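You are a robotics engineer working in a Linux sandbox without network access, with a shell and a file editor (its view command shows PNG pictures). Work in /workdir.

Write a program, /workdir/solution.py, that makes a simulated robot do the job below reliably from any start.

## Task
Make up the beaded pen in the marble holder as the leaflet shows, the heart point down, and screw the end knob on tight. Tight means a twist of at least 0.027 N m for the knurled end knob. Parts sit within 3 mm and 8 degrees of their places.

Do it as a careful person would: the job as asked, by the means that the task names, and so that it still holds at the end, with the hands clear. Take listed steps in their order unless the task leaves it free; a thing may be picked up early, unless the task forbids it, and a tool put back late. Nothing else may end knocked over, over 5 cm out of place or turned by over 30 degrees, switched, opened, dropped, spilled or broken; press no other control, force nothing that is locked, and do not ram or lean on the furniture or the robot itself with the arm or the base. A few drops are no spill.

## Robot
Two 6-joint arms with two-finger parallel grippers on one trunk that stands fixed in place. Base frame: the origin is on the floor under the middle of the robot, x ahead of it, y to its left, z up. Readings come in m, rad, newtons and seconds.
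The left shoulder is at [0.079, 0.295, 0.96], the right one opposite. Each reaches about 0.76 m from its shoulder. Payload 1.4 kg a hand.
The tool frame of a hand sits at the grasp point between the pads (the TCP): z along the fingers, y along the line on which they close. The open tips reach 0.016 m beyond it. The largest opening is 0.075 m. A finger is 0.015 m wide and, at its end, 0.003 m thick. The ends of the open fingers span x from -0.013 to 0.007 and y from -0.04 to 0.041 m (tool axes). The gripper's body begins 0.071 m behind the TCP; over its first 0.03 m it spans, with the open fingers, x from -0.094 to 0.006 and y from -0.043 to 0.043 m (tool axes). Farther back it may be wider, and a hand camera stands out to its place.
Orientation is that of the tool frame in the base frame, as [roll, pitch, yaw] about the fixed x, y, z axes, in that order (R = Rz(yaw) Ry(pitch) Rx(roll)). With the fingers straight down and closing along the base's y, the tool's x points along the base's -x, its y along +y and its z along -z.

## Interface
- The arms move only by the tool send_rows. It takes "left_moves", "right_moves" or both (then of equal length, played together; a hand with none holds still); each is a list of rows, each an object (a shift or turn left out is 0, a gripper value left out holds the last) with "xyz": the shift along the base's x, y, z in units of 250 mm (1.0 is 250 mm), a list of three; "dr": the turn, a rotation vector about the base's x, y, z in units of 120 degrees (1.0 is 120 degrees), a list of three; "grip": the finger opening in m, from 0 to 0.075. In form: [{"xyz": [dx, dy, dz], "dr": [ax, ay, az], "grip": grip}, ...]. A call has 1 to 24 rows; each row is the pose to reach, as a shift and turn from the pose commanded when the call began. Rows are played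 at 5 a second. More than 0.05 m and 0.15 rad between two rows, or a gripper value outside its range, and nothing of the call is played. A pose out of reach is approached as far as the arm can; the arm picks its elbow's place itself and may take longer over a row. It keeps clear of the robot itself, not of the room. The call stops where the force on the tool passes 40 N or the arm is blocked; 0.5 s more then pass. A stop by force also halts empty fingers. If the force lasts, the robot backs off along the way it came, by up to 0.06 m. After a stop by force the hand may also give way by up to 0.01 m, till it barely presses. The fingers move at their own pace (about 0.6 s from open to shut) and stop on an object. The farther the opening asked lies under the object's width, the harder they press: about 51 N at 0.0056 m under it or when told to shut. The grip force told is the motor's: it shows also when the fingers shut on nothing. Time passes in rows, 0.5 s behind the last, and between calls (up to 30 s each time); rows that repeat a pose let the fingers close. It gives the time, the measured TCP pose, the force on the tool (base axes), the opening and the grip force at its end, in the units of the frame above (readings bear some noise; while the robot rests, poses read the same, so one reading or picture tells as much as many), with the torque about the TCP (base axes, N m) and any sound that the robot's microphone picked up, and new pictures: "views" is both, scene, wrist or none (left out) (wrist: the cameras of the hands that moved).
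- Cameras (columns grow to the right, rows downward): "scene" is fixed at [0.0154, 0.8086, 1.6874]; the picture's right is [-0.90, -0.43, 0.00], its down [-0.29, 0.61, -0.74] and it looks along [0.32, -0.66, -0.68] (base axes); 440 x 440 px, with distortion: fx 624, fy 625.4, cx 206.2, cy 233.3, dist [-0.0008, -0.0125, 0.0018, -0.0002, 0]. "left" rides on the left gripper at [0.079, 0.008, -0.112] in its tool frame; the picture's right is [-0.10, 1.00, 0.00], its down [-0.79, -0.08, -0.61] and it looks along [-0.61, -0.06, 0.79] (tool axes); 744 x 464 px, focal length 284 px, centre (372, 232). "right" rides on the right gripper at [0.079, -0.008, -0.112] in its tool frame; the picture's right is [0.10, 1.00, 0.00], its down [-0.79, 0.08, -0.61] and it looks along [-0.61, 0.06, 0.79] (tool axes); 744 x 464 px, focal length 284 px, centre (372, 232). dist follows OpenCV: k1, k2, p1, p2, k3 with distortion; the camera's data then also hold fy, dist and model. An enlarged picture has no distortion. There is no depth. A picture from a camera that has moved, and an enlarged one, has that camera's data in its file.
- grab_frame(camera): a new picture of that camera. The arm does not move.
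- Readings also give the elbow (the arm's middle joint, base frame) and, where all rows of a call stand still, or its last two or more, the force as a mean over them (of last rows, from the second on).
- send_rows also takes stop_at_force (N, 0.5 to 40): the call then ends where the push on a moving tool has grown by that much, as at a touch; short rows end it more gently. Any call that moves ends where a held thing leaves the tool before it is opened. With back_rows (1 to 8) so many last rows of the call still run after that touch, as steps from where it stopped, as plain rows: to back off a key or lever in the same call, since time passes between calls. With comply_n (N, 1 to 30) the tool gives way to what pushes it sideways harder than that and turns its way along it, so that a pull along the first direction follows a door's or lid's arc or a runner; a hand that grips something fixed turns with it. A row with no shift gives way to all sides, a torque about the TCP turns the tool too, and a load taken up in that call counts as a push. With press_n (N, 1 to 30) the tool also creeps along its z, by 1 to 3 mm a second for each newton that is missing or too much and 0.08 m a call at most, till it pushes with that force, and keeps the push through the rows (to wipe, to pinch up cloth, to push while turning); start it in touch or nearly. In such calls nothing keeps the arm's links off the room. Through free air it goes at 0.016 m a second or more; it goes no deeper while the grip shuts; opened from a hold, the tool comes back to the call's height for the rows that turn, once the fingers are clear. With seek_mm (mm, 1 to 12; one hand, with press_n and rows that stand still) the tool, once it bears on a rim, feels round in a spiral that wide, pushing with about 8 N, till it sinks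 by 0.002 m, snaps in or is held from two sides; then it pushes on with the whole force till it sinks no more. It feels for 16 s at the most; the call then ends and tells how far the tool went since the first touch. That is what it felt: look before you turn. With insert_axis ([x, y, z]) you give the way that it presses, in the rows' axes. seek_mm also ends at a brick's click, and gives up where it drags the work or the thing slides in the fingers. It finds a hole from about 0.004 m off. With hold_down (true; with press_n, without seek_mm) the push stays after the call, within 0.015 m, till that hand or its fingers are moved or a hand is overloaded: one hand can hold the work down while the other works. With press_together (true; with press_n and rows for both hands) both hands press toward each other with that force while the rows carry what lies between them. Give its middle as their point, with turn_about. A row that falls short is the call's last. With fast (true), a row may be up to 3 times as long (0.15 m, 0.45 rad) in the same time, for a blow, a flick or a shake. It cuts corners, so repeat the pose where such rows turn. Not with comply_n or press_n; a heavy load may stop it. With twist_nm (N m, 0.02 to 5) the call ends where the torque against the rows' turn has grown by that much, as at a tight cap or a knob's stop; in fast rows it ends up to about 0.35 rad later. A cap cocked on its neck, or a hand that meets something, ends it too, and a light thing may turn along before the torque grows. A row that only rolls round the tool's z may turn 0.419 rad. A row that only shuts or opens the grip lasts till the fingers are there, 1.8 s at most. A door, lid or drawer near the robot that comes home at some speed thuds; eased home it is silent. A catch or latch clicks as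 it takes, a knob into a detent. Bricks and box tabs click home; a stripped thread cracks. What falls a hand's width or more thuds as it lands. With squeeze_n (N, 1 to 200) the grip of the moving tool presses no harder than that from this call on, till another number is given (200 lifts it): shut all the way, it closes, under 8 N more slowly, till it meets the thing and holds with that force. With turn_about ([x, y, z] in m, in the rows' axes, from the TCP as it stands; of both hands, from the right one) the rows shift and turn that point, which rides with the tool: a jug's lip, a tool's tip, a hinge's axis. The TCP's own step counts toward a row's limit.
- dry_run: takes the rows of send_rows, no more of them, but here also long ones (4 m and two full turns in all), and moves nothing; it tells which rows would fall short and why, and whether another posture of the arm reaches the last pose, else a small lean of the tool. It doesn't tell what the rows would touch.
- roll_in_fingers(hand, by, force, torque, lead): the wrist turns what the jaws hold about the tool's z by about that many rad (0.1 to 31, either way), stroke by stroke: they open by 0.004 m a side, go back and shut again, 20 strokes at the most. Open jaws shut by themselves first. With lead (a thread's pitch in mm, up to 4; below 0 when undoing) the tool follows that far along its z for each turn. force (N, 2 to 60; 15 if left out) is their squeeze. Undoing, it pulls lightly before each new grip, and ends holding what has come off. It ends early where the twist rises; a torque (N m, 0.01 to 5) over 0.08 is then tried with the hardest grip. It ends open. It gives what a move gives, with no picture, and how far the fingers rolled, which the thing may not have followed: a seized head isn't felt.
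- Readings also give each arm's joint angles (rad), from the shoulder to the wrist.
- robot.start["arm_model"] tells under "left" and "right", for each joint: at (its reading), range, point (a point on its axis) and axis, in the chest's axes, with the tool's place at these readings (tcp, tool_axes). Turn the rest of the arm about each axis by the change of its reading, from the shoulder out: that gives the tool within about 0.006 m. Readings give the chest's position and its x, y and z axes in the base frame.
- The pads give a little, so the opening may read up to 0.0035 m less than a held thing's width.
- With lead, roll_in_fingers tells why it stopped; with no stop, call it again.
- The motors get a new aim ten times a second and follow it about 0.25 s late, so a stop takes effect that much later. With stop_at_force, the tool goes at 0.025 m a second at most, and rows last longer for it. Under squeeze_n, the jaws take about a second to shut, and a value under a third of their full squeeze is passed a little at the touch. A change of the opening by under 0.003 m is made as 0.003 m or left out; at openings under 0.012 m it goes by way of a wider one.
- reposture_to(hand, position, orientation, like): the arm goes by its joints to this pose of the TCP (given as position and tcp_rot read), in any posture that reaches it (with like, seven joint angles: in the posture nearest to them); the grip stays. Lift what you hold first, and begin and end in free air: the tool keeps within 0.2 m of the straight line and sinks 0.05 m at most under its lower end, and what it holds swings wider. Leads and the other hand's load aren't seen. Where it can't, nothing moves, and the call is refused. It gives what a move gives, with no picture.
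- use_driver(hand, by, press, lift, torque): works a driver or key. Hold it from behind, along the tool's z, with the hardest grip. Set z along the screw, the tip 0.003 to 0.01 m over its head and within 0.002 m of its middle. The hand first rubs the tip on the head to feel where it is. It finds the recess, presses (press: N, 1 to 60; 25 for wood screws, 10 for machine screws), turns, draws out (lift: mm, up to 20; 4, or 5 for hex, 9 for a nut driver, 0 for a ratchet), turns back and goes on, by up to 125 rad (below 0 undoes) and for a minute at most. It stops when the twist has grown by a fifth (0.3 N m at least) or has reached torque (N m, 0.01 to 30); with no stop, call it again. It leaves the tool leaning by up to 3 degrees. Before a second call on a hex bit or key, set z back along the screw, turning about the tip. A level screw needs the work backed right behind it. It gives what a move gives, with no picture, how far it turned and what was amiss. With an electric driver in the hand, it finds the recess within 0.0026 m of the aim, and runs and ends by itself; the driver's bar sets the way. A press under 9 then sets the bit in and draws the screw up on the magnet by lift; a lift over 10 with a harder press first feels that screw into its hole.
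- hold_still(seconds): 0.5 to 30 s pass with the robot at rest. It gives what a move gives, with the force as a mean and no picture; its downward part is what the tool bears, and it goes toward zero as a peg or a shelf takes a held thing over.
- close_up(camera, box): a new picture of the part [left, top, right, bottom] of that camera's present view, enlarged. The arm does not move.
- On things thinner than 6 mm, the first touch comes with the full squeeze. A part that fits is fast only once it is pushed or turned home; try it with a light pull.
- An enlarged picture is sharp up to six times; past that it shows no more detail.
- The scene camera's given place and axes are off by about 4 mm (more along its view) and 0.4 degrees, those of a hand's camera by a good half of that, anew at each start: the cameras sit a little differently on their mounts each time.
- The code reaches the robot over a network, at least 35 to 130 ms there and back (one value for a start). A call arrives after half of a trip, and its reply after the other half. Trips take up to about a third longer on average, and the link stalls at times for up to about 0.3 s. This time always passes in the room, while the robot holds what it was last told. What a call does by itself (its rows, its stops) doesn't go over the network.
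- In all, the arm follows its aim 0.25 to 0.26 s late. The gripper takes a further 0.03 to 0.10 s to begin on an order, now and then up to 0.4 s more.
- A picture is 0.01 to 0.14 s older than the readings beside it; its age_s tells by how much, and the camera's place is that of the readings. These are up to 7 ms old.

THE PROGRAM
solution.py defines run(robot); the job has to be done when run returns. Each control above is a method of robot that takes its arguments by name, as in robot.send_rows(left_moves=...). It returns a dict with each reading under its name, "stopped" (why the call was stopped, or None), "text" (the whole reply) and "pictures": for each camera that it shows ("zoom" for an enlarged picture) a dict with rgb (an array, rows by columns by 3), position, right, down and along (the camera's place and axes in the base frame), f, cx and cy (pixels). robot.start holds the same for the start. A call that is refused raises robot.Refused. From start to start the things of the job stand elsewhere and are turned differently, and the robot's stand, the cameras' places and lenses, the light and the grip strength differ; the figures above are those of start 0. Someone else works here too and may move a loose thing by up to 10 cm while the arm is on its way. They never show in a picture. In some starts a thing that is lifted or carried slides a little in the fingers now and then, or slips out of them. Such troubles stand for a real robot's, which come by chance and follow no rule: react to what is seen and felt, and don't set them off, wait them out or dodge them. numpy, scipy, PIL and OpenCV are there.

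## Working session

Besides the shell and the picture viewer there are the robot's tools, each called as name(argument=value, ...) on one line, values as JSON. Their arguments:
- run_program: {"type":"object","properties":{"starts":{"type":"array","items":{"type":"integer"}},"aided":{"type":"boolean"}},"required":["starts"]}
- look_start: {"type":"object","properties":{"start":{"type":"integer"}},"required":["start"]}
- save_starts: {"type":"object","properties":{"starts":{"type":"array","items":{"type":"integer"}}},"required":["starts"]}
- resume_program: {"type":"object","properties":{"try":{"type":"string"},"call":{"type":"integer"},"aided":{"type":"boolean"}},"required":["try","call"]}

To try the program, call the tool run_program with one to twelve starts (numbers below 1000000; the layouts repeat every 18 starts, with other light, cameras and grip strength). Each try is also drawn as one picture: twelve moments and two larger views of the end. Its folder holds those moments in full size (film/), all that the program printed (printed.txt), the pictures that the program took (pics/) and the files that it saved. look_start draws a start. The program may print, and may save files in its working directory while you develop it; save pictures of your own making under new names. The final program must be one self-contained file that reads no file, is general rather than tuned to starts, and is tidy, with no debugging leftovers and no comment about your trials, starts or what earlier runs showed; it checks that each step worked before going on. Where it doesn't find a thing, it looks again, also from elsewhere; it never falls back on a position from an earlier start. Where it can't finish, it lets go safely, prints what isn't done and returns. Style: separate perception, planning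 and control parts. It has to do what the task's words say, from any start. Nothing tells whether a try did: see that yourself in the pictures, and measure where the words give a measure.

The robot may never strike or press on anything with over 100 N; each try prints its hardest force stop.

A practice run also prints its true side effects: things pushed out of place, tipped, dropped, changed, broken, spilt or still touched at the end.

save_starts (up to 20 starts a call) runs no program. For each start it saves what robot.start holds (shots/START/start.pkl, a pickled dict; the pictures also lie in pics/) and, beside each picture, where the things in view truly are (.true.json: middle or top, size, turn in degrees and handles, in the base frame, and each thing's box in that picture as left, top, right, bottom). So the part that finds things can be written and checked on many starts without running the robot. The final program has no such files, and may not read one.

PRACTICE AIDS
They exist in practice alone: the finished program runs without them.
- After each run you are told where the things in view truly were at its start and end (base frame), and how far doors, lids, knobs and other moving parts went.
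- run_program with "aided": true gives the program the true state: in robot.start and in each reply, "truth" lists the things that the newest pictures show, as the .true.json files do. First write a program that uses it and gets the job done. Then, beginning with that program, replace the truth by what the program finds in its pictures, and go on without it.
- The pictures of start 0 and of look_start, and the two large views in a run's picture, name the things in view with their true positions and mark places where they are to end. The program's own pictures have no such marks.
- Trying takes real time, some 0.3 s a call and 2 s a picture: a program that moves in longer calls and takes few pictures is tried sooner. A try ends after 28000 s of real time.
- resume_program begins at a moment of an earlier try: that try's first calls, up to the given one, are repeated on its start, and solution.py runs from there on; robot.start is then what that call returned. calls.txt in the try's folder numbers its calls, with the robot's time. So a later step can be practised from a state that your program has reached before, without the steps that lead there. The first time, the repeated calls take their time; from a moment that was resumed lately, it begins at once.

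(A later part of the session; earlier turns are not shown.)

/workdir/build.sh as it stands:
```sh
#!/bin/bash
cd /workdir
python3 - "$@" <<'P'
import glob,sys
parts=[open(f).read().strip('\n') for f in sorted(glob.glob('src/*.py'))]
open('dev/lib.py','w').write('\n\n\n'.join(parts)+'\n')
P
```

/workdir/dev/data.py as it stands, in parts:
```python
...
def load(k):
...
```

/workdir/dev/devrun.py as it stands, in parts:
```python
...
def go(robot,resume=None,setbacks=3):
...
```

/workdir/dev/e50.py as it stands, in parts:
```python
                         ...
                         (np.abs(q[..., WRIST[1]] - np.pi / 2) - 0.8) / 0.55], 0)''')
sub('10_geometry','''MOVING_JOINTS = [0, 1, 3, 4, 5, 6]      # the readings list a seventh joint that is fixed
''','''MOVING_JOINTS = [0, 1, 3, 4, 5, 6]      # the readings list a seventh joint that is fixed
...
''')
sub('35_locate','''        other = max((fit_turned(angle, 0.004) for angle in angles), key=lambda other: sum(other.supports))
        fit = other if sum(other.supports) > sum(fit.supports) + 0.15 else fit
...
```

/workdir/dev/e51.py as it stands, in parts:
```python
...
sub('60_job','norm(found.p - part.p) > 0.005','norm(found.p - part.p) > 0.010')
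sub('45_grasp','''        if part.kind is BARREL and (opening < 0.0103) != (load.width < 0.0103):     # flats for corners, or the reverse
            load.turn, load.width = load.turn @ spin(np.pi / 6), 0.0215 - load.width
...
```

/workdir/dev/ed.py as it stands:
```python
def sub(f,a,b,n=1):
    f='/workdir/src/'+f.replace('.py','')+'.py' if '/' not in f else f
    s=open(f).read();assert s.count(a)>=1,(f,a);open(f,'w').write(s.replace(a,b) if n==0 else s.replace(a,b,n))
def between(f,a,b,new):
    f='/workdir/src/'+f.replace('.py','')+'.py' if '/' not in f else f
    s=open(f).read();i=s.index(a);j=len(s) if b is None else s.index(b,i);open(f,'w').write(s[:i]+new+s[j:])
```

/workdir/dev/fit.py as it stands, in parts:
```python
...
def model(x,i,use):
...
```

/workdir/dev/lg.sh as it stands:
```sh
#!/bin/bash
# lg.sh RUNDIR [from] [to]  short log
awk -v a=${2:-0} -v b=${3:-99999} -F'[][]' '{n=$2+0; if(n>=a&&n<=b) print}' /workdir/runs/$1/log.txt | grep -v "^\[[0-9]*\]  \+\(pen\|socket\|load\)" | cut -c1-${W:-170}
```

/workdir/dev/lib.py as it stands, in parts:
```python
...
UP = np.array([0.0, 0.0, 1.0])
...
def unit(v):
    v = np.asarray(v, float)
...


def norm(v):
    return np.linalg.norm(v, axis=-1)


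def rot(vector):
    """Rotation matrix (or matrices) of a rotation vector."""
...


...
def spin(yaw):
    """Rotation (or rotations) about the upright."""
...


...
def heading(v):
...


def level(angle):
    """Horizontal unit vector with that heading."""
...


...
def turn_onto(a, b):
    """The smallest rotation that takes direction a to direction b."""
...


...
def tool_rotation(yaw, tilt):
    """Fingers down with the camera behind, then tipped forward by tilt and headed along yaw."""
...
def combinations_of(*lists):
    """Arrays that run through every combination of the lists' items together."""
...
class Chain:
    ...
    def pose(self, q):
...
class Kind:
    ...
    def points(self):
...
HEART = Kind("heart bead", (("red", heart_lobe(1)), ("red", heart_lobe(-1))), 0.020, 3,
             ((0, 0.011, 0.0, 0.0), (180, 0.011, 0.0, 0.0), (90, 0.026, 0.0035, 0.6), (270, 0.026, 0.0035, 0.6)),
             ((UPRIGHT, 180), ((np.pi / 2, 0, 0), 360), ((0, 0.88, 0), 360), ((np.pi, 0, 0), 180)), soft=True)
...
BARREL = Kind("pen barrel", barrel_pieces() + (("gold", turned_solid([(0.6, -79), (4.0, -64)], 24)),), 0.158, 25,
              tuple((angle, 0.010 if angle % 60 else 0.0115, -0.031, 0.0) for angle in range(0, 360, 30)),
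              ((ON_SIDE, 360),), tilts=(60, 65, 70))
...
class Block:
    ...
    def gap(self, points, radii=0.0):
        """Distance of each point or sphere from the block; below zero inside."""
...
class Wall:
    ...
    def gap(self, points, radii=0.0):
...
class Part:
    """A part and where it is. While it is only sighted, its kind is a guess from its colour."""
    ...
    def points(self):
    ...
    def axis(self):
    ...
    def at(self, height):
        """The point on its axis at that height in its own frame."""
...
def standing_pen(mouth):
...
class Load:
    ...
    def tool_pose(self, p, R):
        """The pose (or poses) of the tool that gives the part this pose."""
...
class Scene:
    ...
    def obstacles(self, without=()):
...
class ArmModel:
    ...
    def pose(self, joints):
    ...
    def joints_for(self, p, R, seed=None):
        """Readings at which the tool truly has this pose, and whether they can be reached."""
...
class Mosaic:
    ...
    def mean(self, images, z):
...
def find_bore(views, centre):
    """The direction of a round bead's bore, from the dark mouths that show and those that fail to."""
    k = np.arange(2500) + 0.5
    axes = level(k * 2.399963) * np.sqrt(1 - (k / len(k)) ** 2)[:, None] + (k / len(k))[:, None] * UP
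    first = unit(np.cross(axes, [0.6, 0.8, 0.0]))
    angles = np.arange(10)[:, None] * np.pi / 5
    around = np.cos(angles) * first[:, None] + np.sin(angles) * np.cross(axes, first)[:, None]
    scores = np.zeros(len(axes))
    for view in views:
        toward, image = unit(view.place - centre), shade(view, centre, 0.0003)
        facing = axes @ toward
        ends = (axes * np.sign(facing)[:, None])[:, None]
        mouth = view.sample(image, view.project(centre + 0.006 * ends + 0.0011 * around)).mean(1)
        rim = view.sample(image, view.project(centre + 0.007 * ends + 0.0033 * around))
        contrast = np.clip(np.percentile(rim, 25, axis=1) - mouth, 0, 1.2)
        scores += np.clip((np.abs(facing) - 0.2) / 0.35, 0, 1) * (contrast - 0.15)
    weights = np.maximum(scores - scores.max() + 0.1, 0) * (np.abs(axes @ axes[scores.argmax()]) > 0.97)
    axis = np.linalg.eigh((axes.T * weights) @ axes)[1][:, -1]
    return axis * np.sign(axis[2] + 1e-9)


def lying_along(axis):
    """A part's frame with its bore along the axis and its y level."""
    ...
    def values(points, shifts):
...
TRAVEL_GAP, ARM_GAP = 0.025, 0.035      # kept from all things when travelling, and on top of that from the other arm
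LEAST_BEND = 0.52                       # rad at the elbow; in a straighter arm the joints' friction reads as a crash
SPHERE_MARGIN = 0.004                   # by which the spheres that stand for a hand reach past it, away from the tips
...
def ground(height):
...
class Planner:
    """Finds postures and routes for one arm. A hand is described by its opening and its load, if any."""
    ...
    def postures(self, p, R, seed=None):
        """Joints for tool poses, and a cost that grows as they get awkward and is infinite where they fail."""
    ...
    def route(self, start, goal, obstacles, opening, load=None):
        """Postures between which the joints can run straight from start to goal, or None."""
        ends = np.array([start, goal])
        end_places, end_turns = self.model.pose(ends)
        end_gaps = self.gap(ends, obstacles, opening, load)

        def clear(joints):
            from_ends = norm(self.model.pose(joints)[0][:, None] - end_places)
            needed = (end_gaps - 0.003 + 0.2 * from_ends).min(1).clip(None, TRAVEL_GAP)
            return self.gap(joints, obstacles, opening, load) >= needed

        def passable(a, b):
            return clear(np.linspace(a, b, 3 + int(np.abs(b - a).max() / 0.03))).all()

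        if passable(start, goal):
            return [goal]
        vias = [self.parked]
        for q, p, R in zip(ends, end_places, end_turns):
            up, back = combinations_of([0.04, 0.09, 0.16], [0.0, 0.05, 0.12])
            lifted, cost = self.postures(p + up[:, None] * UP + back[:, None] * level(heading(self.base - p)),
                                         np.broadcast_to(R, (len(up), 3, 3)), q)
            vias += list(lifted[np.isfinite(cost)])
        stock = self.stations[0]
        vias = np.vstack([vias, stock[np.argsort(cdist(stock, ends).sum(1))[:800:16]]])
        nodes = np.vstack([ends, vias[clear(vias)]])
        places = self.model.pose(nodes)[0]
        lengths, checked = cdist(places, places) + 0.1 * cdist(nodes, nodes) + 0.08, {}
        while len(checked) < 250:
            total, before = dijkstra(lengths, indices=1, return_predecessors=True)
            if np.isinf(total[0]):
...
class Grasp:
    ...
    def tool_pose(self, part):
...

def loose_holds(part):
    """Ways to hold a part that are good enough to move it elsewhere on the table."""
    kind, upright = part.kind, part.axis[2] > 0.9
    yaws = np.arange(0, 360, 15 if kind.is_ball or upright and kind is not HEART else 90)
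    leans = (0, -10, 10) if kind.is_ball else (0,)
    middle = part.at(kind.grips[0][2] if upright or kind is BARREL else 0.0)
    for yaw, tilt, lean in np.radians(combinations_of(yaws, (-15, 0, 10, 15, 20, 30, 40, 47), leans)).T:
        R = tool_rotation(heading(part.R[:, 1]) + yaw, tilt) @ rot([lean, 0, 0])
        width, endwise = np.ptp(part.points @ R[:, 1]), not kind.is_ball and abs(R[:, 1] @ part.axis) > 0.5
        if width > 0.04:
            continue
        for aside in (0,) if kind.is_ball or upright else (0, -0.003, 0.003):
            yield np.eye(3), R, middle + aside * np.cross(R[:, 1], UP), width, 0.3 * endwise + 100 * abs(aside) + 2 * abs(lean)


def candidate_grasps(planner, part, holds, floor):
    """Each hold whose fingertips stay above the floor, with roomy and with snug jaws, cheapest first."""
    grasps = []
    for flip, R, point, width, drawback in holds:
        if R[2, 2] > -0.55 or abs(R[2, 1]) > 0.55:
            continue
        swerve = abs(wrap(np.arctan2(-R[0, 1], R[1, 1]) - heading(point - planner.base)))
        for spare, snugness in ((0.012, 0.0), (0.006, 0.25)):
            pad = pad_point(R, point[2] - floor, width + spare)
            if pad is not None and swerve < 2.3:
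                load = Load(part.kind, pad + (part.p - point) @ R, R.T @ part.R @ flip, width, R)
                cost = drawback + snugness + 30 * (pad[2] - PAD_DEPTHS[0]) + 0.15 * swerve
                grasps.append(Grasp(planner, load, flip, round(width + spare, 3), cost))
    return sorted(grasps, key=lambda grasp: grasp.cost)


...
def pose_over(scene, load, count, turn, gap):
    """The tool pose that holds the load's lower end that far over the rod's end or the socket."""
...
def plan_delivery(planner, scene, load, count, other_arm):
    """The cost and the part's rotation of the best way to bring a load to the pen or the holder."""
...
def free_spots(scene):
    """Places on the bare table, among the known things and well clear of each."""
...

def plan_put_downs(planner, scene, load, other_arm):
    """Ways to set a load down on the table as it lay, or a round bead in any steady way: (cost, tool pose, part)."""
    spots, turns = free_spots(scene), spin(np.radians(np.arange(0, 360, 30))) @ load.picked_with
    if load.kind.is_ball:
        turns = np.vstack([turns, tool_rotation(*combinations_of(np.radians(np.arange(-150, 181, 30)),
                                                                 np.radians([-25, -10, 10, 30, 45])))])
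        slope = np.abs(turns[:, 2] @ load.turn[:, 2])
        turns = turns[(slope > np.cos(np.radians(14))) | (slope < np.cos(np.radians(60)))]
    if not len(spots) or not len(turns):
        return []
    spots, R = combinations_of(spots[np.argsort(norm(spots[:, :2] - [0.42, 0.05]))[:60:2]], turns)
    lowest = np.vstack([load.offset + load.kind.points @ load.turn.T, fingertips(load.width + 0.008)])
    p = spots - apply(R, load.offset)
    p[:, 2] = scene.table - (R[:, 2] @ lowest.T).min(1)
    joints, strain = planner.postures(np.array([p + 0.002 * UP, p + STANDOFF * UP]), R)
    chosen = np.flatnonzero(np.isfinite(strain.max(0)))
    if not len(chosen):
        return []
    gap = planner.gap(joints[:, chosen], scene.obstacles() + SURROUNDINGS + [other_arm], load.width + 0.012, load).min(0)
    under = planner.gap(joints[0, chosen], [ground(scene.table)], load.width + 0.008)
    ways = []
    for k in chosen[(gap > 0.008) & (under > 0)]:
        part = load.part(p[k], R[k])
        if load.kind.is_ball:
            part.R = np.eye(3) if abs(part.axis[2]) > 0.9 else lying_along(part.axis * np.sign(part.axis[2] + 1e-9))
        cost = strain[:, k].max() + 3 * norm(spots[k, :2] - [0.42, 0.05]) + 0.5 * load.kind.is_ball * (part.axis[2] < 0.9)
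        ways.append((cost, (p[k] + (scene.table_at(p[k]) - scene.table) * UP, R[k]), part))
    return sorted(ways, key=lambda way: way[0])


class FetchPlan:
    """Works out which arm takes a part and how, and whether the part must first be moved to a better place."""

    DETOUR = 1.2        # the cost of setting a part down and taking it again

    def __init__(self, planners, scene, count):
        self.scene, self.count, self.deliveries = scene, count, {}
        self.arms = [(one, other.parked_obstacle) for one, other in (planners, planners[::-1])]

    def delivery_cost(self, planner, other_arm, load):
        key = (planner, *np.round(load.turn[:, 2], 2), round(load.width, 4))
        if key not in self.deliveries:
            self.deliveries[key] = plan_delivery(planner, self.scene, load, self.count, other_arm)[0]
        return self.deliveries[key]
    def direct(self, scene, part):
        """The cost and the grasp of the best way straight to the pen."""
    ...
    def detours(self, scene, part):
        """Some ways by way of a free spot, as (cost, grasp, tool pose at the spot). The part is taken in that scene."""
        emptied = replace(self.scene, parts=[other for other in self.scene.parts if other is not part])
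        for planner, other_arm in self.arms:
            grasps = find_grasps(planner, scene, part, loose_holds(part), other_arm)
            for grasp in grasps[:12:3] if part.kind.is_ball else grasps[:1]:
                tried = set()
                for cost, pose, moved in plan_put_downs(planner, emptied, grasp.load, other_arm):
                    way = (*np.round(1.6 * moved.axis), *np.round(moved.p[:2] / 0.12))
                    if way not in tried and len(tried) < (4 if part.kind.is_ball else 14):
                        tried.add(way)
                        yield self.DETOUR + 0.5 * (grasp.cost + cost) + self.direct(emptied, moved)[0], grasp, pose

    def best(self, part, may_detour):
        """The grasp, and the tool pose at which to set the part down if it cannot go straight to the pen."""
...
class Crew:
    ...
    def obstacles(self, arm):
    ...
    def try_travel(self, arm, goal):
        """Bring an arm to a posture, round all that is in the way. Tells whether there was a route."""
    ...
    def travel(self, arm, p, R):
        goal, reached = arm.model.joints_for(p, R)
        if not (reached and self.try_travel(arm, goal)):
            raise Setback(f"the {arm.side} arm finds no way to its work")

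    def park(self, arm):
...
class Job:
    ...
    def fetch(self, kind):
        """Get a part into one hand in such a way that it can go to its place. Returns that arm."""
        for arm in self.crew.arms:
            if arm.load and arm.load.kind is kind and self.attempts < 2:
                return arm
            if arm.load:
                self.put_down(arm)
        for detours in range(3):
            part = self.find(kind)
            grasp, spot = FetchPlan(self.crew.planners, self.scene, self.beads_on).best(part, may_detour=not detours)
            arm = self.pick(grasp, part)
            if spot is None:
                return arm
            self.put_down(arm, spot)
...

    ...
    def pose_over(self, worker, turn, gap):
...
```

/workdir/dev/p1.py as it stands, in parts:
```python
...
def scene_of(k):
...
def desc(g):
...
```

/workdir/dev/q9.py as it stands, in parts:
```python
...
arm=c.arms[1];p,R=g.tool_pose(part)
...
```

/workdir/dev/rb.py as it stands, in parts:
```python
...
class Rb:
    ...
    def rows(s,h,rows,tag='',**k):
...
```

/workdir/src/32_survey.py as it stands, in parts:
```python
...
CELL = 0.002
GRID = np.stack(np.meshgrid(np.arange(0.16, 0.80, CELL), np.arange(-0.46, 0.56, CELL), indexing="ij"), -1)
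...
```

```bash
cd /workdir/dev; cat > e45.py <<'E'
from ed import *
sub('40_plan','''LEAST_BEND = 0.52 ''','''# Near the ends of a route less room will do: at most so much there, and so much more for each metre from there.
NARROWS = ((TRAVEL_GAP, 0.2), (0.013, 0.07), (0.007, 0.03))
LEAST_BEND = 0.52 ''')
sub('40_plan','''        """Postures between which the joints can run straight from start to goal, or None."""
        ends = np.array([start, goal])
        end_places, end_turns = self.model.pose(ends)
        end_gaps = self.gap(ends, obstacles, opening, load)

        def clear(joints):
            from_ends = norm(self.model.pose(joints)[0][:, None] - end_places)
            needed = (end_gaps - 0.003 + 0.2 * from_ends).min(1).clip(None, TRAVEL_GAP)
            return self.gap(joints, obstacles, opening, load) >= needed

        def passable(a, b):
            return clear(np.linspace(a, b, 3 + int(np.abs(b - a).max() / 0.03))).all()

        if passable(start, goal):
            return [goal]
        vias = [self.parked]
        for q, p, R in zip(ends, end_places, end_turns):
''','''        """Postures between which the joints can run straight from start to goal, by the roomiest way; or None."""
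        ends = np.array([start, goal])
        end_places, end_gaps = self.model.pose(ends)[0], self.gap(ends, obstacles, opening, load)

        def clear(joints, narrowest, widening):
            from_ends = norm(self.model.pose(joints)[0][:, None] - end_places)
            needed = (np.minimum(end_gaps - 0.003, narrowest) + widening * from_ends).min(1).clip(None, TRAVEL_GAP)
            return self.gap(joints, obstacles, opening, load) >= needed

        ways = (self.search(ends, lambda joints: clear(joints, *narrows)) for narrows in NARROWS)
        return next(filter(None, ways), None)

    def search(self, ends, clear):
        """The shortest way between two postures on which all postures are clear, or None."""
        def passable(a, b):
            return clear(np.linspace(a, b, 3 + int(np.abs(b - a).max() / 0.03))).all()

        if passable(*ends):
            return [ends[1]]
        vias = [self.parked]
        for q, p, R in zip(ends, *self.model.pose(ends)):
''')
sub('40_plan','''            up, back = combinations_of([0.04, 0.09, 0.16], [0.0, 0.05, 0.12])
            lifted, cost = self.postures(p + up[:, None] * UP + back[:, None] * level(heading(self.base - p)),
                                         np.broadcast_to(R, (len(up), 3, 3)), q)
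''','''            homeward = level(heading(self.base - p))
            up, back = combinations_of([0.04, 0.09, 0.16], [0 * UP, 0.05 * homeward, 0.12 * homeward, -0.06 * R[:, 2]])
            lifted, cost = self.postures(p + up[:, None] * UP + back, np.broadcast_to(R, (len(up), 3, 3)), q)
''')
sub('55_crew','''        if not (reached and self.try_travel(arm, goal)):
''','''        if not (reached and self.try_travel(arm, goal)):
            arm.planner.shunned.append(goal)
''')
between('45_grasp','def loose_holds(part):','def candidate_grasps(','''def loose_holds(part):
    """Ways to hold a part that are good enough to move it elsewhere on the table.

    A heart that stands on its head is best taken across its width by a slanting hand, which can lay it on its face.
    """
    kind, standing = part.kind, abs(part.axis[2]) > 0.9
    yaws = np.arange(0, 360, 15 if kind.is_ball or standing and kind is not HEART else 90)
    leans = (0, -10, 10) if kind.is_ball else (0,)
    middle = part.at(kind.grips[-1][2] if standing or kind is BARREL else 0.0)
    for yaw, tilt, lean in np.radians(combinations_of(yaws, (-15, 0, 10, 15, 20, 30, 40, 47), leans)).T:
        R = tool_rotation(heading(part.R[:, 1]) + yaw, tilt) @ rot([lean, 0, 0])
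        width, endwise = np.ptp(part.points @ R[:, 1]), not kind.is_ball and abs(R[:, 1] @ part.axis) > 0.5
        if width > 0.04:
            continue
        stays_inverted = part.axis[2] < -0.9 and (width < 0.02 or 0 <= tilt < np.radians(25))
        for aside in (0,) if kind.is_ball or standing else (0, -0.003, 0.003):
            drawback = 0.3 * endwise + 100 * abs(aside) + 2 * abs(lean) + 3 * stays_inverted
            yield np.eye(3), R, middle + aside * np.cross(R[:, 1], UP), width, drawback


''')
between('45_grasp','def plan_put_downs(','    if not len(spots) or not len(turns):','''def release_turns(load):
    """Tool rotations in which a load can be set down: as it lay, a round bead in any steady way, a heart on its face."""
    as_it_lay = spin(np.radians(np.arange(0, 360, 30))) @ load.picked_with
    turns = tool_rotation(*combinations_of(np.radians(np.arange(-150, 181, 30)), np.radians([-25, -10, 10, 30, 45])))
    if load.kind.is_ball:
        turns = np.vstack([as_it_lay, turns])
        slope = np.abs(turns[:, 2] @ load.turn[:, 2])
        return turns[(slope > np.cos(np.radians(14))) | (slope < np.cos(np.radians(60)))]
    on_face = (load.kind is HEART) & (np.abs(turns[:, 2] @ load.turn[:, 1]) > np.cos(np.radians(38)))
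    return np.vstack([as_it_lay, turns[on_face]])


def at_rest(part):
    """A part as it will lie once it is let go."""
    if part.kind.is_ball:
        return replace(part, R=np.eye(3) if abs(part.axis[2]) > 0.9 else lying_along(upward(part.axis)))
    if part.kind is HEART and abs(part.R[2, 1]) > 0.7:
        return replace(part, R=turn_onto(upward(part.R[:, 1]), UP) @ part.R)
    return part


def plan_put_downs(planner, scene, load, other_arm):
    """Ways to set a load down on the table, as (cost, tool pose, part), best first."""
    spots, turns = free_spots(scene), release_turns(load)
''')
sub('45_grasp','''        part = load.part(p[k], R[k])
        if load.kind.is_ball:
            part.R = np.eye(3) if abs(part.axis[2]) > 0.9 else lying_along(part.axis * np.sign(part.axis[2] + 1e-9))
        cost = strain[:, k].max() + 3 * norm(spots[k, :2] - [0.42, 0.05]) + 0.5 * load.kind.is_ball * (part.axis[2] < 0.9)
''','''        held = load.part(p[k], R[k])
        part = at_rest(held)
        fall = abs(abs(part.axis[2]) - abs(held.axis[2]))
        cost = strain[:, k].max() + 3 * norm(spots[k, :2] - [0.42, 0.05]) + 0.5 * (1 - part.axis[2]) + 0.5 * fall
''')
sub('45_grasp','''    DETOUR = 1.2        # the cost of setting a part down and taking it again
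''','''    DETOUR = 1.2        # the cost of setting a part down and taking it again
    ANOTHER = 8.0       # the cost of a part that then lies in the open but needs yet another detour
''')
sub('45_grasp','''                        yield self.DETOUR + 0.5 * (grasp.cost + cost) + self.direct(emptied, moved)[0], grasp, pose
''','''                        onward = min(self.direct(emptied, moved)[0], self.ANOTHER)
                        yield self.DETOUR + 0.5 * (grasp.cost + cost) + onward, grasp, pose
''')
sub('10_geometry','''def norm(v):''','''def upward(v):
    """The vector or its opposite, whichever does not point down."""
    return -v if v[2] < 0 else v


def norm(v):''')
sub('35_locate','''    axis = np.linalg.eigh((axes.T * weights) @ axes)[1][:, -1]
    return axis * np.sign(axis[2] + 1e-9)
''','''    return upward(np.linalg.eigh((axes.T * weights) @ axes)[1][:, -1])
''')
sub('60_job','for detours in range(3):','for detours in range(4):')
E
PYTHONPATH=. python3 e45.py && cd .. && ./build.sh && cd dev && export OMP_NUM_THREADS=1 && time python3 q9.py | tail -1; cat p1.py; ls ../cache | head -40
```

```text
[array([ 0.4,  1.1,  0.9,  0.5,  0.9, -0.7]), array([ 0.4,  1.2,  0.9,  0.4,  0.9, -0.7])]
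from o1 import *
KN={'purple bead':PURPLE,'gold spacer':SPACER,'heart bead':HEART,'green bead':GREEN,'knurled end knob':KNOB,'pen barrel':BARREL}
def scene_of(k):
    f=f'/workdir/cache/scene{k}.pkl';M,V,W,T,cloud,off=calv(k)
    if not os.path.exists(f):
        s=read_scene(V,find_leaflets(cloud));s.parts=[(p.kind.name,p.p,p.R) for p in s.parts];pickle.dump(s,open(f,'wb'))
    s=pickle.load(open(f,'rb'));s.parts=[]
    h=[t for t in T if t['name']=='marble pen holder'][0];s.socket_yaw=np.radians(h['yaw']);off=off.copy();off[2]=s.table-0.74
    for t in T:
        if t['name'] in KN:
            K=KN[t['name']];y,ti=np.radians([t['yaw'],t['tilt']])
            R=spin(y+np.pi*(K is BARREL))@rot([0,ti,0]) if ti>0.1 else spin(y) if K is HEART else np.eye(3)
            if K.is_ball and R[2,2]<0: R=lying_along(-R[:,2])
            s.parts.append(Part(K,np.array(t['centre'])+off,R,True))
    return M,s
def desc(g):
    R=g.load.picked_with;u=g.load.turn[:,2]
    return '%s yaw%4d tilt%3d lean%3d hold%3d w%4.1f o%2d gz%.1f c%.2f'%(g.planner.model.side[0],np.degrees(heading(np.cross(R[:,1],UP))),np.degrees(np.arctan2(-R[2,0],-R[2,2])),np.degrees(np.arcsin(R[2,1])),np.degrees(np.arctan2(-u[0],-u[2])),g.load.width*1000,g.opening*1000,g.load.offset[2]*1000,g.cost)
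if __name__=='__main__':
  for k in map(int,sys.argv[1:]):
    M,s=scene_of(k);P=[Planner(m) for m in M.values()];print('---',k,flush=True)
    for n,K in enumerate((BARREL,)+BEADS+(KNOB,)):
        part=[p for p in s.parts if p.kind is K][0];t0=time.time();F=FetchPlan(P,s,max(n-1,0))
        try:
            g,pose=F.best(part,True);oa=[o for p,o in F.arms if p is g.planner][0]
            c,A=plan_delivery(g.planner,s,g.load,max(n-1,0),oa);R=A@g.load.turn.T
            if K is BARREL or pose or g.cost>1 or '-v' in os.environ.get('V',''): print('  %-12s'%K.name,desc(g),'| STAGE %s'%(pose[0]*1000).round() if pose else '| goal yaw%4d c%.2f'%(np.degrees(heading(np.cross(R[:,1],UP))),c),'%.1fs'%(time.time()-t0))
        except Setback as e: print('  ',e)
        s.parts.remove(part);s.soundings.append(np.r_[part.p[:2],s.table])
        if K is BARREL: s.pen=Part(BARREL,s.holder+(ROD_TOP-SOCKET_DEPTH)*UP)
    knob=Part(KNOB,s.pen.at(0.084))
    if 0:print('  strokes',[(round(b[0],2),np.degrees(b[1]).round(),len(b[2])*10-10) if b[1] else None for b in(plan_strokes(p,s,knob,o) for p,o in F.arms)])
cal0.pkl
cal1.pkl
cal10.pkl
cal11.pkl
cal12.pkl
cal13.pkl
cal14.pkl
cal15.pkl
cal16.pkl
cal17.pkl
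cal2.pkl
cal3.pkl
cal4.pkl
cal5.pkl
cal6.pkl
cal7.pkl
cal8.pkl
cal9.pkl
m0.pkl
m1.pkl
m10.pkl
m11.pkl
m12.pkl
m13.pkl
m14.pkl
m15.pkl
m16.pkl
m17.pkl
m2.pkl
m3.pkl
m4.pkl
m5.pkl
m6.pkl
m7.pkl
m8.pkl
m9.pkl
scene0.pkl
scene1.pkl
scene10.pkl
scene11.pkl
real	0m2.817s
user	0m2.635s
sys	0m0.124s
```

```bash
cd /workdir/dev; cat > p2.py <<'E'
from p1 import *
def trial(P,s,part,count):
    steps=[]
    for det in range(4):
        F=FetchPlan(P,s,count)
        try: g,pose=F.best(part,not det)
        except Setback as e: return steps+['FAIL '+str(e)]
        pl=g.planner;oa=[o for p,o in F.arms if p is pl][0];obs=s.obstacles()+[ground(s.table)]+SURROUNDINGS+[oa]
        p,R=g.tool_pose(part);goal,ok=pl.model.joints_for(p+STANDOFF*UP,R)
        if not ok or pl.route(pl.parked,goal,obs,g.opening) is None: return steps+['FAIL route in '+desc(g)]
        s.parts.remove(part);obs=s.obstacles()+[ground(s.table)]+SURROUNDINGS+[oa]
        if pose is None:
            c,A=plan_delivery(pl,s,g.load,count,oa);g2,ok=pl.model.joints_for(*pose_over(s,g.load,count,A,FIRST_HOVER))
        else: g2,ok=pl.model.joints_for(pose[0]+STANDOFF*UP,pose[1])
        if not ok or pl.route(goal,g2,obs,g.load.width,g.load) is None: return steps+['FAIL route on '+desc(g)]
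        steps.append(desc(g))
        if pose is None: return steps
        part=at_rest(g.load.part(*pose));part.p=part.p+(s.table-part.foot)*UP;s.parts.append(part)
    return steps+['FAIL rounds']
if __name__=='__main__':
  seed=int(sys.argv[1])
  for k in map(int,sys.argv[2:]):
    M,s0=scene_of(k);P=[Planner(m) for m in M.values()];rng=np.random.default_rng(100*seed+k)
    for n,K in enumerate((BARREL,)+BEADS+(KNOB,)):
        part=[p for p in s0.parts if p.kind is K][0]
        for rest,_ in K.rests:
            s=replace(s0,parts=[p for p in s0.parts if p is not part],soundings=list(s0.soundings))
            for _ in range(200):
                a=rng.uniform(0,6.3);R=spin(rng.uniform(0,6.3))@rot(rest)
                if K.is_ball and rng.random()<.7: R=lying_along(upward(unit(rng.normal(size=3)*[1,1,.3])))
                m=Part(K,part.p+rng.uniform(.04,.1)*level(a),R,True);m.p[2]+=s.table-m.foot
                pts=m.points.copy();pts[:,2]=s.table+.002
                i=np.round((m.p[:2]-GRID[0,0])/CELL).astype(int)
                if (i>0).all() and (i<s.bare.shape).all() and s.bare[i[0],i[1]] and m.p[0]>0.365 and min(b.gap(pts).min() for b in s.obstacles())>0.015: break
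            else: continue
            s.parts.append(m);t0=time.time();r=trial(P,s,m,max(n-1,0))
            if len(r)>1 or 'FAIL' in r[-1]: print(k,n,K.name,mm(m.p[:2]).round(),np.degrees(rest).round(),'yaw %d'%np.degrees(heading(m.R[:,1])),'holder',mm(s.holder[:2]).round(),'%.0fs'%(time.time()-t0),*['\n      '+x for x in r],flush=True)
        s0.parts.remove(part);s0.soundings.append(np.r_[part.p[:2],s0.table])
        if K is BARREL: s0.pen=standing_pen(s0.holder)
E
grep -n "^GRID\|^CELL" -A1 ../src/32_survey.py; grep -n "def mm" *.py | head -3; sed -i '1a def mm(v): return np.round(np.asarray(v,float)*1000,1)' p2.py; export OMP_NUM_THREADS=1; (timeout 560 python3 p2.py 1 0 1 2 3 4 5 6 7 8 > /tmp/f1.txt 2>&1 &  timeout 560 python3 p2.py 1 9 10 11 12 13 14 15 16 17 > /tmp/f2.txt 2>&1; wait); grep -c . /tmp/f1.txt /tmp/f2.txt; cat /tmp/f1.txt /tmp/f2.txt | grep -B3 FAIL | cut -c1-150; head -40 /tmp/f1.txt
```

```text
5:CELL = 0.002
6:GRID = np.stack(np.meshgrid(np.arange(0.16, 0.80, CELL), np.arange(-0.46, 0.56, CELL), indexing="ij"), -1)
7-TABLE_HEIGHTS = np.arange(0.70, 0.785, 0.007)
devrun.py:9:def mm(v): return np.round(np.asarray(v,float)*1000,1)
/tmp/f1.txt:115
/tmp/f2.txt:115
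      l yaw  12 tilt  9 lean  0 hold-80 w13.7 o26 gz12.0 c0.13 
      l yaw-107 tilt-30 lean  0 hold 59 w14.0 o26 gz12.0 c0.77
9 6 end knob [702.   3.] [0. 0. 0.] yaw 120 holder [502.  74.] 1s 
      FAIL there is no way to take the end knob
--
      l yaw -77 tilt 29 lean  0 hold-150 w26.0 o38 gz10.0 c0.22 
      l yaw-150 tilt-35 lean  0 hold 55 w26.0 o38 gz15.8 c1.76
11 0 pen barrel [480.  97.] [ 0. 90.  0.] yaw 7 holder [542. -22.] 0s 
      FAIL there is no way to take the pen barrel
--
      l yaw  17 tilt  0 lean  0 hold 89 w13.8 o26 gz11.0 c0.15 
      l yaw-132 tilt-30 lean  0 hold 59 w14.0 o26 gz10.5 c1.04
13 0 pen barrel [411. 216.] [ 0. 90.  0.] yaw 84 holder [516. 146.] 0s 
      FAIL there is no way to take the pen barrel
--
      r yaw  67 tilt 40 lean  0 hold 46 w 8.0 o20 gz12.0 c0.42 
      r yaw 157 tilt-29 lean  0 hold 59 w14.0 o26 gz12.0 c0.87
15 2 gold spacer [597. 152.] [ 0. 90.  0.] yaw -114 holder [564. 210.] 0s 
      FAIL there is no way to take the gold spacer
0 0 pen barrel [536. 102.] [ 0. 90.  0.] yaw 58 holder [408. 258.] 2s 
      l yaw -31 tilt  9 lean  0 hold 99 w11.5 o24 gz18.4 c0.11 
      l yaw  28 tilt-30 lean  0 hold 59 w11.5 o24 gz-1.7 c0.95
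0 1 purple bead [ 567. -138.] [0. 0. 0.] yaw 24 holder [408. 258.] 13s 
      l yaw -50 tilt 46 lean  0 hold130 w16.0 o28 gz11.0 c0.36 
      l yaw  42 tilt-20 lean  0 hold 40 w16.0 o28 gz11.0 c0.44
0 3 heart bead [482.  63.] [90.  0.  0.] yaw -152 holder [408. 258.] 4s 
      l yaw  27 tilt  9 lean  0 hold 99 w26.0 o38 gz13.0 c0.24 
      l yaw-122 tilt-34 lean  0 hold 55 w26.0 o38 gz15.8 c1.58
0 3 heart bead [413. 121.] [180.   0.   0.] yaw 52 holder [408. 258.] 3s 
      l yaw  52 tilt 29 lean  0 hold-150 w26.0 o38 gz10.0 c0.30 
      l yaw-150 tilt-35 lean  0 hold 55 w26.0 o38 gz15.8 c1.64
0 5 green bead [ 380. -188.] [0. 0. 0.] yaw 84 holder [408. 258.] 13s 
      r yaw   9 tilt 19 lean  0 hold105 w16.0 o28 gz11.0 c0.05 
      l yaw  42 tilt-31 lean  0 hold 30 w16.0 o28 gz11.0 c0.27
0 6 end knob [466. 105.] [ 0. 90.  0.] yaw 58 holder [408. 258.] 3s 
      l yaw -31 tilt  0 lean  0 hold 89 w13.8 o26 gz11.0 c0.05 
      l yaw-121 tilt-29 lean  0 hold 59 w14.0 o26 gz10.5 c1.20
1 0 pen barrel [491. 345.] [ 0. 90.  0.] yaw -65 holder [516. 100.] 2s 
      l yaw  24 tilt  9 lean  0 hold-79 w11.5 o24 gz7.6 c0.14 
      l yaw-155 tilt-29 lean  0 hold 59 w11.5 o24 gz-1.7 c0.76
1 1 purple bead [ 586. -175.] [0. 0. 0.] yaw -25 holder [516. 100.] 11s 
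      r yaw   9 tilt 30 lean  8 hold-31 w16.0 o28 gz13.8 c0.73 
      l yaw-148 tilt-26 lean  0 hold 35 w16.0 o28 gz11.0 c0.39
1 3 heart bead [368. 210.] [180.   0.   0.] yaw 7 holder [516. 100.] 3s 
      r yaw   7 tilt 46 lean  0 hold-133 w26.0 o38 gz10.6 c0.23 
      l yaw-150 tilt-34 lean  0 hold 54 w26.0 o38 gz15.8 c1.36
1 4 gold spacer [ 582. -172.] [ 0. 90.  0.] yaw 20 holder [516. 100.] 3s 
      r yaw  20 tilt 29 lean  0 hold 41 w 8.0 o20 gz10.5 c1.78 
      l yaw-129 tilt-30 lean  0 hold 59 w14.0 o26 gz12.0 c0.81
1 6 end knob [594. 136.] [ 0. 90.  0.] yaw 154 holder [516. 100.] 3s 
      l yaw -25 tilt 29 lean  0 hold-34 w16.0 o22 gz10.5 c3.24 
      r yaw 124 tilt-29 lean-15 hold 59 w14.0 o20 gz13.7 c1.24
2 0 pen barrel [585. 266.] [ 0. 90.  0.] yaw -48 holder [592.  72.] 2s 
      l yaw  41 tilt 29 lean  0 hold-59 w11.5 o24 gz-1.7 c0.23 
      l yaw-138 tilt-24 lean  0 hold 65 w11.5 o24 gz0.7 c0.65
2 2 gold spacer [622. 151.] [ 0. 90.  0.] yaw 152 holder [592.  72.] 3s 
      l yaw -27 tilt 29 lean  0 hold 15 w 8.0 o20 gz12.0 c0.39 
      r yaw 152 tilt-30 lean  0 hold 59 w14.0 o26 gz12.0 c0.87
2 3 heart bead [440. 138.] [ 0. 50.  0.] yaw -162 holder [592.  72.] 4s 
```

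```bash
cd /workdir; grep -h "not where it\|not to be seen" runs/0[34]*/log.txt | sed 's/^\[[0-9]*\] //' | sort | uniq -c; cat > dev/res.sh <<'E'
#!/bin/bash
cat > /workdir/solution.py <<F
import sys
sys.path.insert(0,'/workdir/dev')
import devrun
def run(robot):
    devrun.go(robot,resume='/workdir/runs/$1/cp$2.pkl',setbacks=${3:-4})
F
E
chmod +x dev/res.sh; dev/res.sh 044_start91 240; grep -n "def restore" -A25 dev/harness.py
```

```text
      1 SETBACK the end knob is not to be seen
      7 SETBACK the end knob is not where it lay
      2 SETBACK the gold spacer is not to be seen
      7 SETBACK the gold spacer is not where it lay
      1 SETBACK the green bead is not where it lay
      2 SETBACK the heart bead is not where it lay
      5 SETBACK the holder is not where it stood
      2 SETBACK the pen barrel is not where it lay
      3 SETBACK the pen is not where it stood
      5 SETBACK the purple bead is not where it lay
      1 SETBACK the right camera has no view of the work: the holder is not where it stood
25:def restore(path):
26-    state,T,n=pickle.load(open(path,'rb'));TRUTH.update(T);COUNT[0]=n;return state
27-def save(v,name):
28-    cv2.imwrite(name+'.png',np.rot90(v.rgb,2)[...,::-1]);pickle.dump((v,dict(TRUTH)),open(name+'.view','wb'))
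29-def sheet(files,out='/workdir/a.png',cols=2,scale=1.0):
30-    ims=[cv2.imread(f) if isinstance(f,str) else f for f in files]
31-    ims=[cv2.resize(i,(int(744*scale),int(464*scale)),interpolation=cv2.INTER_AREA) for i in ims]
32-    for i,f in zip(ims,files):
33-        if isinstance(f,str): cv2.putText(i,os.path.basename(f)[:-4],(4,14),0,0.5,(0,255,255))
34-    while len(ims)%cols: ims.append(ims[0]*0)
35-    cv2.imwrite(out,np.vstack([np.hstack(ims[i:i+cols]) for i in range(0,len(ims),cols)]))
36-def ld(n):
37-    v,T=pickle.load(open(n if n.endswith('.view') else n+'.view','rb'))
38-    if not hasattr(v,'other_hand'):
39-        v.other_hand=getattr(v,'other',None) if v.model.side=='right' else None
40-        v.model.white=np.array([0.02,0.04])
41-    v.update();return v,T
42-def draw(v,pieces,p,R,shift=(0,0),im=None,like=None):
43-    if im is None:
44-        im=v.rgb[...,::-1].copy() if like is None else cv2.cvtColor((likeness(v,like)*255).astype(np.uint8),cv2.COLOR_GRAY2BGR)
45-    for c,X,u,n in outline(v,pieces,p,R):
46-        for a in u+shift: cv2.circle(im,tuple(np.round((a-.5)*16).astype(int)),12,(255,255,0),-1,cv2.LINE_AA,4)
47-    return im
48-def up(im): return np.rot90(im,2).copy()
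```

resume_program(try="044_start91", call=240, aided=true)

```text
start 91: the program ran to its end; ended at 1632 s after 496 calls; force stops 0; side effects: none; picture: runs/045_start91/film.png
truly, at the start (base frame, m): marble pen holder middle [0.517, 0.097, 0.762], turned 15.0 degrees; pen barrel middle [0.489, 0.246, 0.761], turned 102.0 degrees; purple bead middle [0.566, -0.082, 0.747], turned -27.0 degrees; gold spacer middle [0.376, -0.008, 0.744], turned 122.0 degrees; heart bead middle [0.391, 0.266, 0.75], turned -131.0 degrees; gold spacer middle [0.581, -0.122, 0.744], turned -163.0 degrees; green bead middle [0.415, 0.162, 0.747], turned 51.0 degrees; knurled end knob middle [0.596, 0.056, 0.748], turned 157.0 degrees; green washi roll middle [0.454, -0.578, 0.767], turned 0.0 degrees; roll rest middle [0.455, -0.55, 0.745], turned -90.0 degrees; pen rest middle [0.483, 0.275, 0.75], turned -78.0 degrees; pink washi roll middle [0.544, -0.523, 0.767], turned 0.0 degrees; washi dispenser middle [0.487, -0.22, 0.78], turned -90.0 degrees; roll rest middle [0.545, -0.55, 0.745], turned -90.0 degrees; wooden spindle middle [0.499, -0.669, 0.76], turned 0.0 degrees; spindle rest middle [0.5, -0.675, 0.745], turned -90.0 degrees
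truly, at the end (base frame, m): marble pen holder middle [0.516, 0.097, 0.762], turned 14.0 degrees; pen barrel middle [0.516, 0.097, 0.827], turned -52.0 degrees; purple bead middle [0.516, 0.097, 0.843], turned -8.0 degrees; gold spacer middle [0.516, 0.097, 0.882], turned 125.0 degrees; heart bead middle [0.516, 0.097, 0.868], turned 119.0 degrees; gold spacer middle [0.516, 0.097, 0.854], turned -98.0 degrees; green bead middle [0.517, 0.097, 0.893], turned 35.0 degrees; knurled end knob middle [0.517, 0.097, 0.91], turned 150.0 degrees; purple washi roll middle [0.454, -0.523, 0.767], turned 0.0 degrees; green washi roll middle [0.454, -0.578, 0.767], turned 0.0 degrees; roll rest middle [0.455, -0.55, 0.745], turned -90.0 degrees; pen rest middle [0.483, 0.275, 0.75], turned -78.0 degrees; washi dispenser middle [0.487, -0.22, 0.78], turned -90.0 degrees; pink washi roll middle [0.544, -0.523, 0.767], turned 0.0 degrees; roll rest middle [0.545, -0.55, 0.745], turned -90.0 degrees; wooden spindle middle [0.499, -0.669, 0.76], turned 0.0 degrees
The pen is made up and its knob is tight.
```

```bash
cd /workdir; W=200 dev/lg.sh 045_start91 | head -40; grep stroke runs/045_start91/log.txt | tail -6 | cut -c1-200
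```

```text
[240] ---- step 3 real 118s cpu 0s
[245] identify [243, 245] heart bead [380. 354. 742.] -> heart bead [377.7 353.7 747.7] axlying 48/-90 yaw138 T-off [ 0.7 3.7 -2.3] yaw 139 tilt 180 [0.96, 0.97]
[245] PICK heart bead l yaw 48 tilt-14 lean 0 hold165 w26 o38 gz8.6 c0.16
[249]  relocate [243, 245, 249] [-1.6 0.3 0. ] heart bead [376. 354. 747.7] axlying 48/-89 yaw138 T-off [-1.  4. -2.3] yaw 139 tilt 180 [0.97, 0.96, 1]
[253]  shut 3 25.2 at [376.1 356.3 753.6]
[254] picked opening 25.2
[254] PUT DOWN [397.3 84.7 751.8]
[266] identify [264, 266] heart bead [ 448. -238. 757.] -> None [0.42, 0.27]
[272] identify [269, 272] heart bead [401.2 80.1 746. ] -> heart bead [399.5 82.9 740.1] axlying -61/0 yaw28 T-off [ 2.5 0.9 -4.9] yaw 29 tilt 90 [1, 0.91]
[272] PICK heart bead r yaw -61 tilt-24 lean 0 hold 65 w26 o38 gz15.3 c1.76
[278]  relocate [269, 272, 278] [-0.3 0.8 -0.3] heart bead [399.2 83.7 739.9] axlying -61/0 yaw28 T-off [ 2.2 1.7 -5.1] yaw 29 tilt 90 [1, 0.92, 0.93]
[285]  shut 3 25.2 at [403.6 78.2 754.1]
[286] picked opening 25.2
[286] ---- step 3 real 171s cpu 17s
[294]  => across, along [ 6.8 29. ]
[294]  watcher dist 315.6 elev 33.6 az diff -119.8 worker yaw 40.0
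[300]  => across, along [ 1.9 11.7]
[300]  landing miss 1.0 wrist [ 6.6 -2.3]
[305]  => across, along [ 1.1 10.7]
[305]  landing miss 0.2 wrist [ 1.8 -0. ]
[306]  dip 18.7 went 19.2 [ 2. 34. -0.2 2.3 0.2 1.9]
[310]  => across, along [ 1.1 -8.7]
[315]  height heart bead 41.8 expected 41.0 [0.95, 0.85]
[316] ---- step 4 real 203s cpu 24s
[325] identify [322, 325] end knob [596. 58. 742.] -> end knob [597.2 59.8 743.1] ax[0. 0.] yaw0 T-off [ 1.2 3.8 -4.9] yaw 157 tilt 0 [1, 1]
[331] identify [329, 331] end knob [378. -6. 742.] -> gold spacer [377.1 -5.4 740.3] ax[0. 0.] yaw0 T-off [ 1.1 2.6 -3.7] yaw 122 tilt 0 [0.92, 0.95]
[331] PICK gold spacer l yaw -45 tilt 25 lean 0 hold 25 w14 o26 gz14.5 c0.15
[339]  relocate [329, 331, 339] [ 0.3 -0.2 0.5] gold spacer [377.4 -5.6 740.8] ax[-0. -0.] yaw0 T-off [ 1.4 2.4 -3.2] yaw 122 tilt 0 [0.93, 0.94, 0.99]
[343]  shut 9 12.6 at [375.5 -3.9 752.9]
[344] picked opening 12.6
[344] ---- step 4 real 230s cpu 30s
[352]  => across, along [ 2.7 32.4]
[352]  watcher dist 291.8 elev 1.6 az diff 67.1 worker yaw -25.0
[358]  => across, along [1. 7.4]
[358]  landing miss 0.5 wrist [ 0.3 -2.6]
[359]  dip 15.4 went 11.6 [ 0.5 28.9 -8.  1.7 -0.4 -0.6]
[363]  => across, along [ 1.1 -4.6]
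[368]  height gold spacer 55.1 expected 55.0 [0.91, 0.68]
[369] ---- step 5 real 254s cpu 34s
[376] identify [374, 376] green bead [418. 166. 742.] -> green bead [418.2 164.8 742.1] ax[0. 0.] yaw0 T-off [ 3.2 2.8 -4.9] yaw 51 tilt 0 [1, 1]
[685]  stroke 9 {} False yaw -73.0 [('marbl', 15, 0.762), ('pen b', -45, 0.827), ('knurl', 156, 0.91)]
[693]  stroke 9 {} False yaw -72.6 [('marbl', 14, 0.762), ('pen b', -52, 0.827), ('knurl', 150, 0.91)]
[700]  stroke 9 {} False yaw -72.6 [('marbl', 14, 0.762), ('pen b', -52, 0.827), ('knurl', 150, 0.91)]
[712]  stroke 16 {'twist_nm': 0.03} True yaw 22.9 [('marbl', 14, 0.762), ('pen b', -51, 0.827), ('knurl', 151, 0.91)]
[719]  stroke 16 {'twist_nm': 0.03} True yaw 21.9 [('marbl', 14, 0.762), ('pen b', -51, 0.827), ('knurl', 151, 0.91)]
[729]  stroke 22 {'twist_nm': 0.04} True yaw 17.2 [('marbl', 14, 0.762), ('pen b', -52, 0.827), ('knurl', 150, 0.91)]
```

```bash
cd /workdir/dev; cat > p3.py <<'E'
from p2 import *
def why(s,P,part,holds,n=4):
    support=s.support(part);sunk=(support.top if support else s.table)-part.foot
    obs=s.obstacles(without=(part,support));print('support',support)
    print('obstacles',[(i,mm(np.atleast_2d(b.corners).mean(0)[:2]).astype(int).tolist(),int(mm(b.top-s.table))) if isinstance(b,Block) else (i,'wall',mm(b.middle).tolist()) for i,b in enumerate(obs)])
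    for pl in P:
        G=candidate_grasps(pl,part,list(holds),part.foot);rows=[]
        for g in G:
            p,R=g.tool_pose(part);q,st=pl.postures(p+(sunk+np.array([0,.012,.04]))[:,None]*UP,R)
            if np.isfinite(st.max()):
                gaps=[pl.gap(q,[b],g.opening).min() for b in obs]
                rows.append((min(gaps),int(np.argmin(gaps)),desc(g),round(st.max(),2),mm(pl.gap(q[0],[ground(s.table)],g.opening))))
        rows.sort(key=lambda r:-r[0]);print(len(G),len(rows))
        for r in rows[:n]: print('  %.1f'%(1000*r[0]),*r[1:])
for k,n,xy,yaw in ((11,0,(480,97),7),(13,0,(411,216),84),(15,2,(597,152),-114)):
    M,s=scene_of(k);P=[Planner(m) for m in M.values()]
    for K in ((BARREL,)+BEADS)[:n+1]: s.parts.remove([p for p in s.parts if p.kind is K][0])
    if n: s.pen=standing_pen(s.holder)
    m=Part(K,np.r_[np.array(xy)/1000,0],spin(np.radians(yaw-90))@rot(ON_SIDE),True);m.p[2]+=s.table-m.foot;s.parts.append(m)
    why(s,P,m,list(loose_holds(m)))
    print(trial(P,s,m,max(n-1,0)))
E
OMP_NUM_THREADS=1 python3 p3.py; cut -d' ' -f1 /tmp/f1.txt /tmp/f2.txt | sort -un | tr '\n' ' '
```

```text
support None
obstacles [(0, 'wall', [687.0, -170.1, 892.0]), (1, [483, -168], 10), (2, [510, -214], 17), (3, [454, -214], 18), (4, [511, -168], 17), (5, [455, -168], 18), (6, [511, -122], 17), (7, [455, -122], 18), (8, [520, 160], 20), (9, [485, -332], 19), (10, [441, -334], 36), (11, [502, -293], 82), (12, [456, -107], 24), (13, [435, 139], 8), (14, [409, 30], 20), (15, [506, -189], 18), (16, [398, 117], 14), (17, [397, -146], 16), (18, [542, -22], 44)]
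96 54
  -2.0 8 l yaw -82 tilt 46 lean  0 hold137 w11.5 o18 gz38.7 c0.82 0.0 0.6
  -2.3 8 l yaw -82 tilt 29 lean  0 hold119 w11.5 o18 gz30.8 c0.82 0.0 0.8
  -2.5 8 l yaw -82 tilt  0 lean  0 hold 89 w11.5 o18 gz12.0 c0.77 0.0 0.5
  -2.5 8 l yaw -82 tilt  0 lean  0 hold 89 w11.5 o18 gz12.0 c0.47 0.0 0.5
96 12
  -11.0 18 r yaw  97 tilt 40 lean  0 hold-49 w11.5 o24 gz-4.2 c0.55 0.46 0.6
  -11.0 18 r yaw  97 tilt 40 lean  0 hold-49 w11.5 o18 gz-4.2 c0.80 0.46 0.6
  -11.0 18 r yaw  97 tilt 40 lean  0 hold-49 w11.5 o24 gz-6.1 c0.25 0.53 0.6
  -11.0 18 r yaw  97 tilt 40 lean  0 hold-49 w11.5 o18 gz-6.1 c0.50 0.53 0.6
['FAIL there is no way to take the pen barrel']
support None
obstacles [(0, 'wall', [645.8, -179.3, 894.0]), (1, [378, 167], 20), (2, [438, -167], 11), (3, [466, -213], 18), (4, [410, -212], 18), (5, [466, -167], 18), (6, [410, -166], 18), (7, [466, -121], 18), (8, [410, -120], 18), (9, [439, -328], 19), (10, [395, -330], 36), (11, [456, -289], 82), (12, [485, 43], 14), (13, [423, 176], 8), (14, [469, -52], 20), (15, [480, -2], 8), (16, [372, -67], 14), (17, [352, 27], 16), (18, [516, 146], 44)]
48 48
  -2.6 1 l yaw  -5 tilt  9 lean  0 hold 99 w11.5 o18 gz17.9 c0.66 0.0 0.7
  -2.6 1 l yaw  -5 tilt  9 lean  0 hold 99 w11.5 o18 gz18.4 c0.36 0.0 0.7
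  -2.6 1 l yaw  -5 tilt  9 lean  0 hold 99 w11.5 o18 gz18.9 c0.66 0.0 0.7
  -2.7 1 l yaw  -5 tilt  0 lean  0 hold 89 w11.5 o18 gz12.0 c0.63 0.0 0.5
96 0
['FAIL there is no way to take the pen barrel']
support None
obstacles [(0, 'wall', [687.7, -151.9, 888.7]), (1, [442, 196], 20), (2, [487, -110], 8), (3, [515, -156], 15), (4, [459, -156], 15), (5, [515, -110], 15), (6, [459, -110], 15), (7, [515, -64], 15), (8, [459, -64], 15), (9, [487, -269], 19), (10, [443, -271], 36), (11, [504, -230], 82), (12, [727, 258], 82), (13, [505, 88], 20), (14, [414, 19], 8), (15, [389, -239], 14), (16, [372, -136], 16), (17, [564, 210], 44), (18, [564, 210], 182)]
144 22
  -14.9 18 l yaw -23 tilt 29 lean  0 hold-59 w13.7 o26 gz13.5 c0.38 0.0 0.3
  -14.9 18 l yaw -23 tilt 29 lean  0 hold-59 w13.7 o20 gz13.5 c0.63 0.0 0.3
  -14.9 18 l yaw -23 tilt 29 lean  0 hold-59 w13.7 o26 gz10.5 c0.38 0.0 0.3
  -14.9 18 l yaw -23 tilt 29 lean  0 hold-59 w13.7 o20 gz10.5 c0.63 0.0 0.3
144 0
['FAIL there is no way to take the gold spacer']
0 1 2 3 4 5 6 7 8 9 10 11 12 13 14 15 16 17 
```

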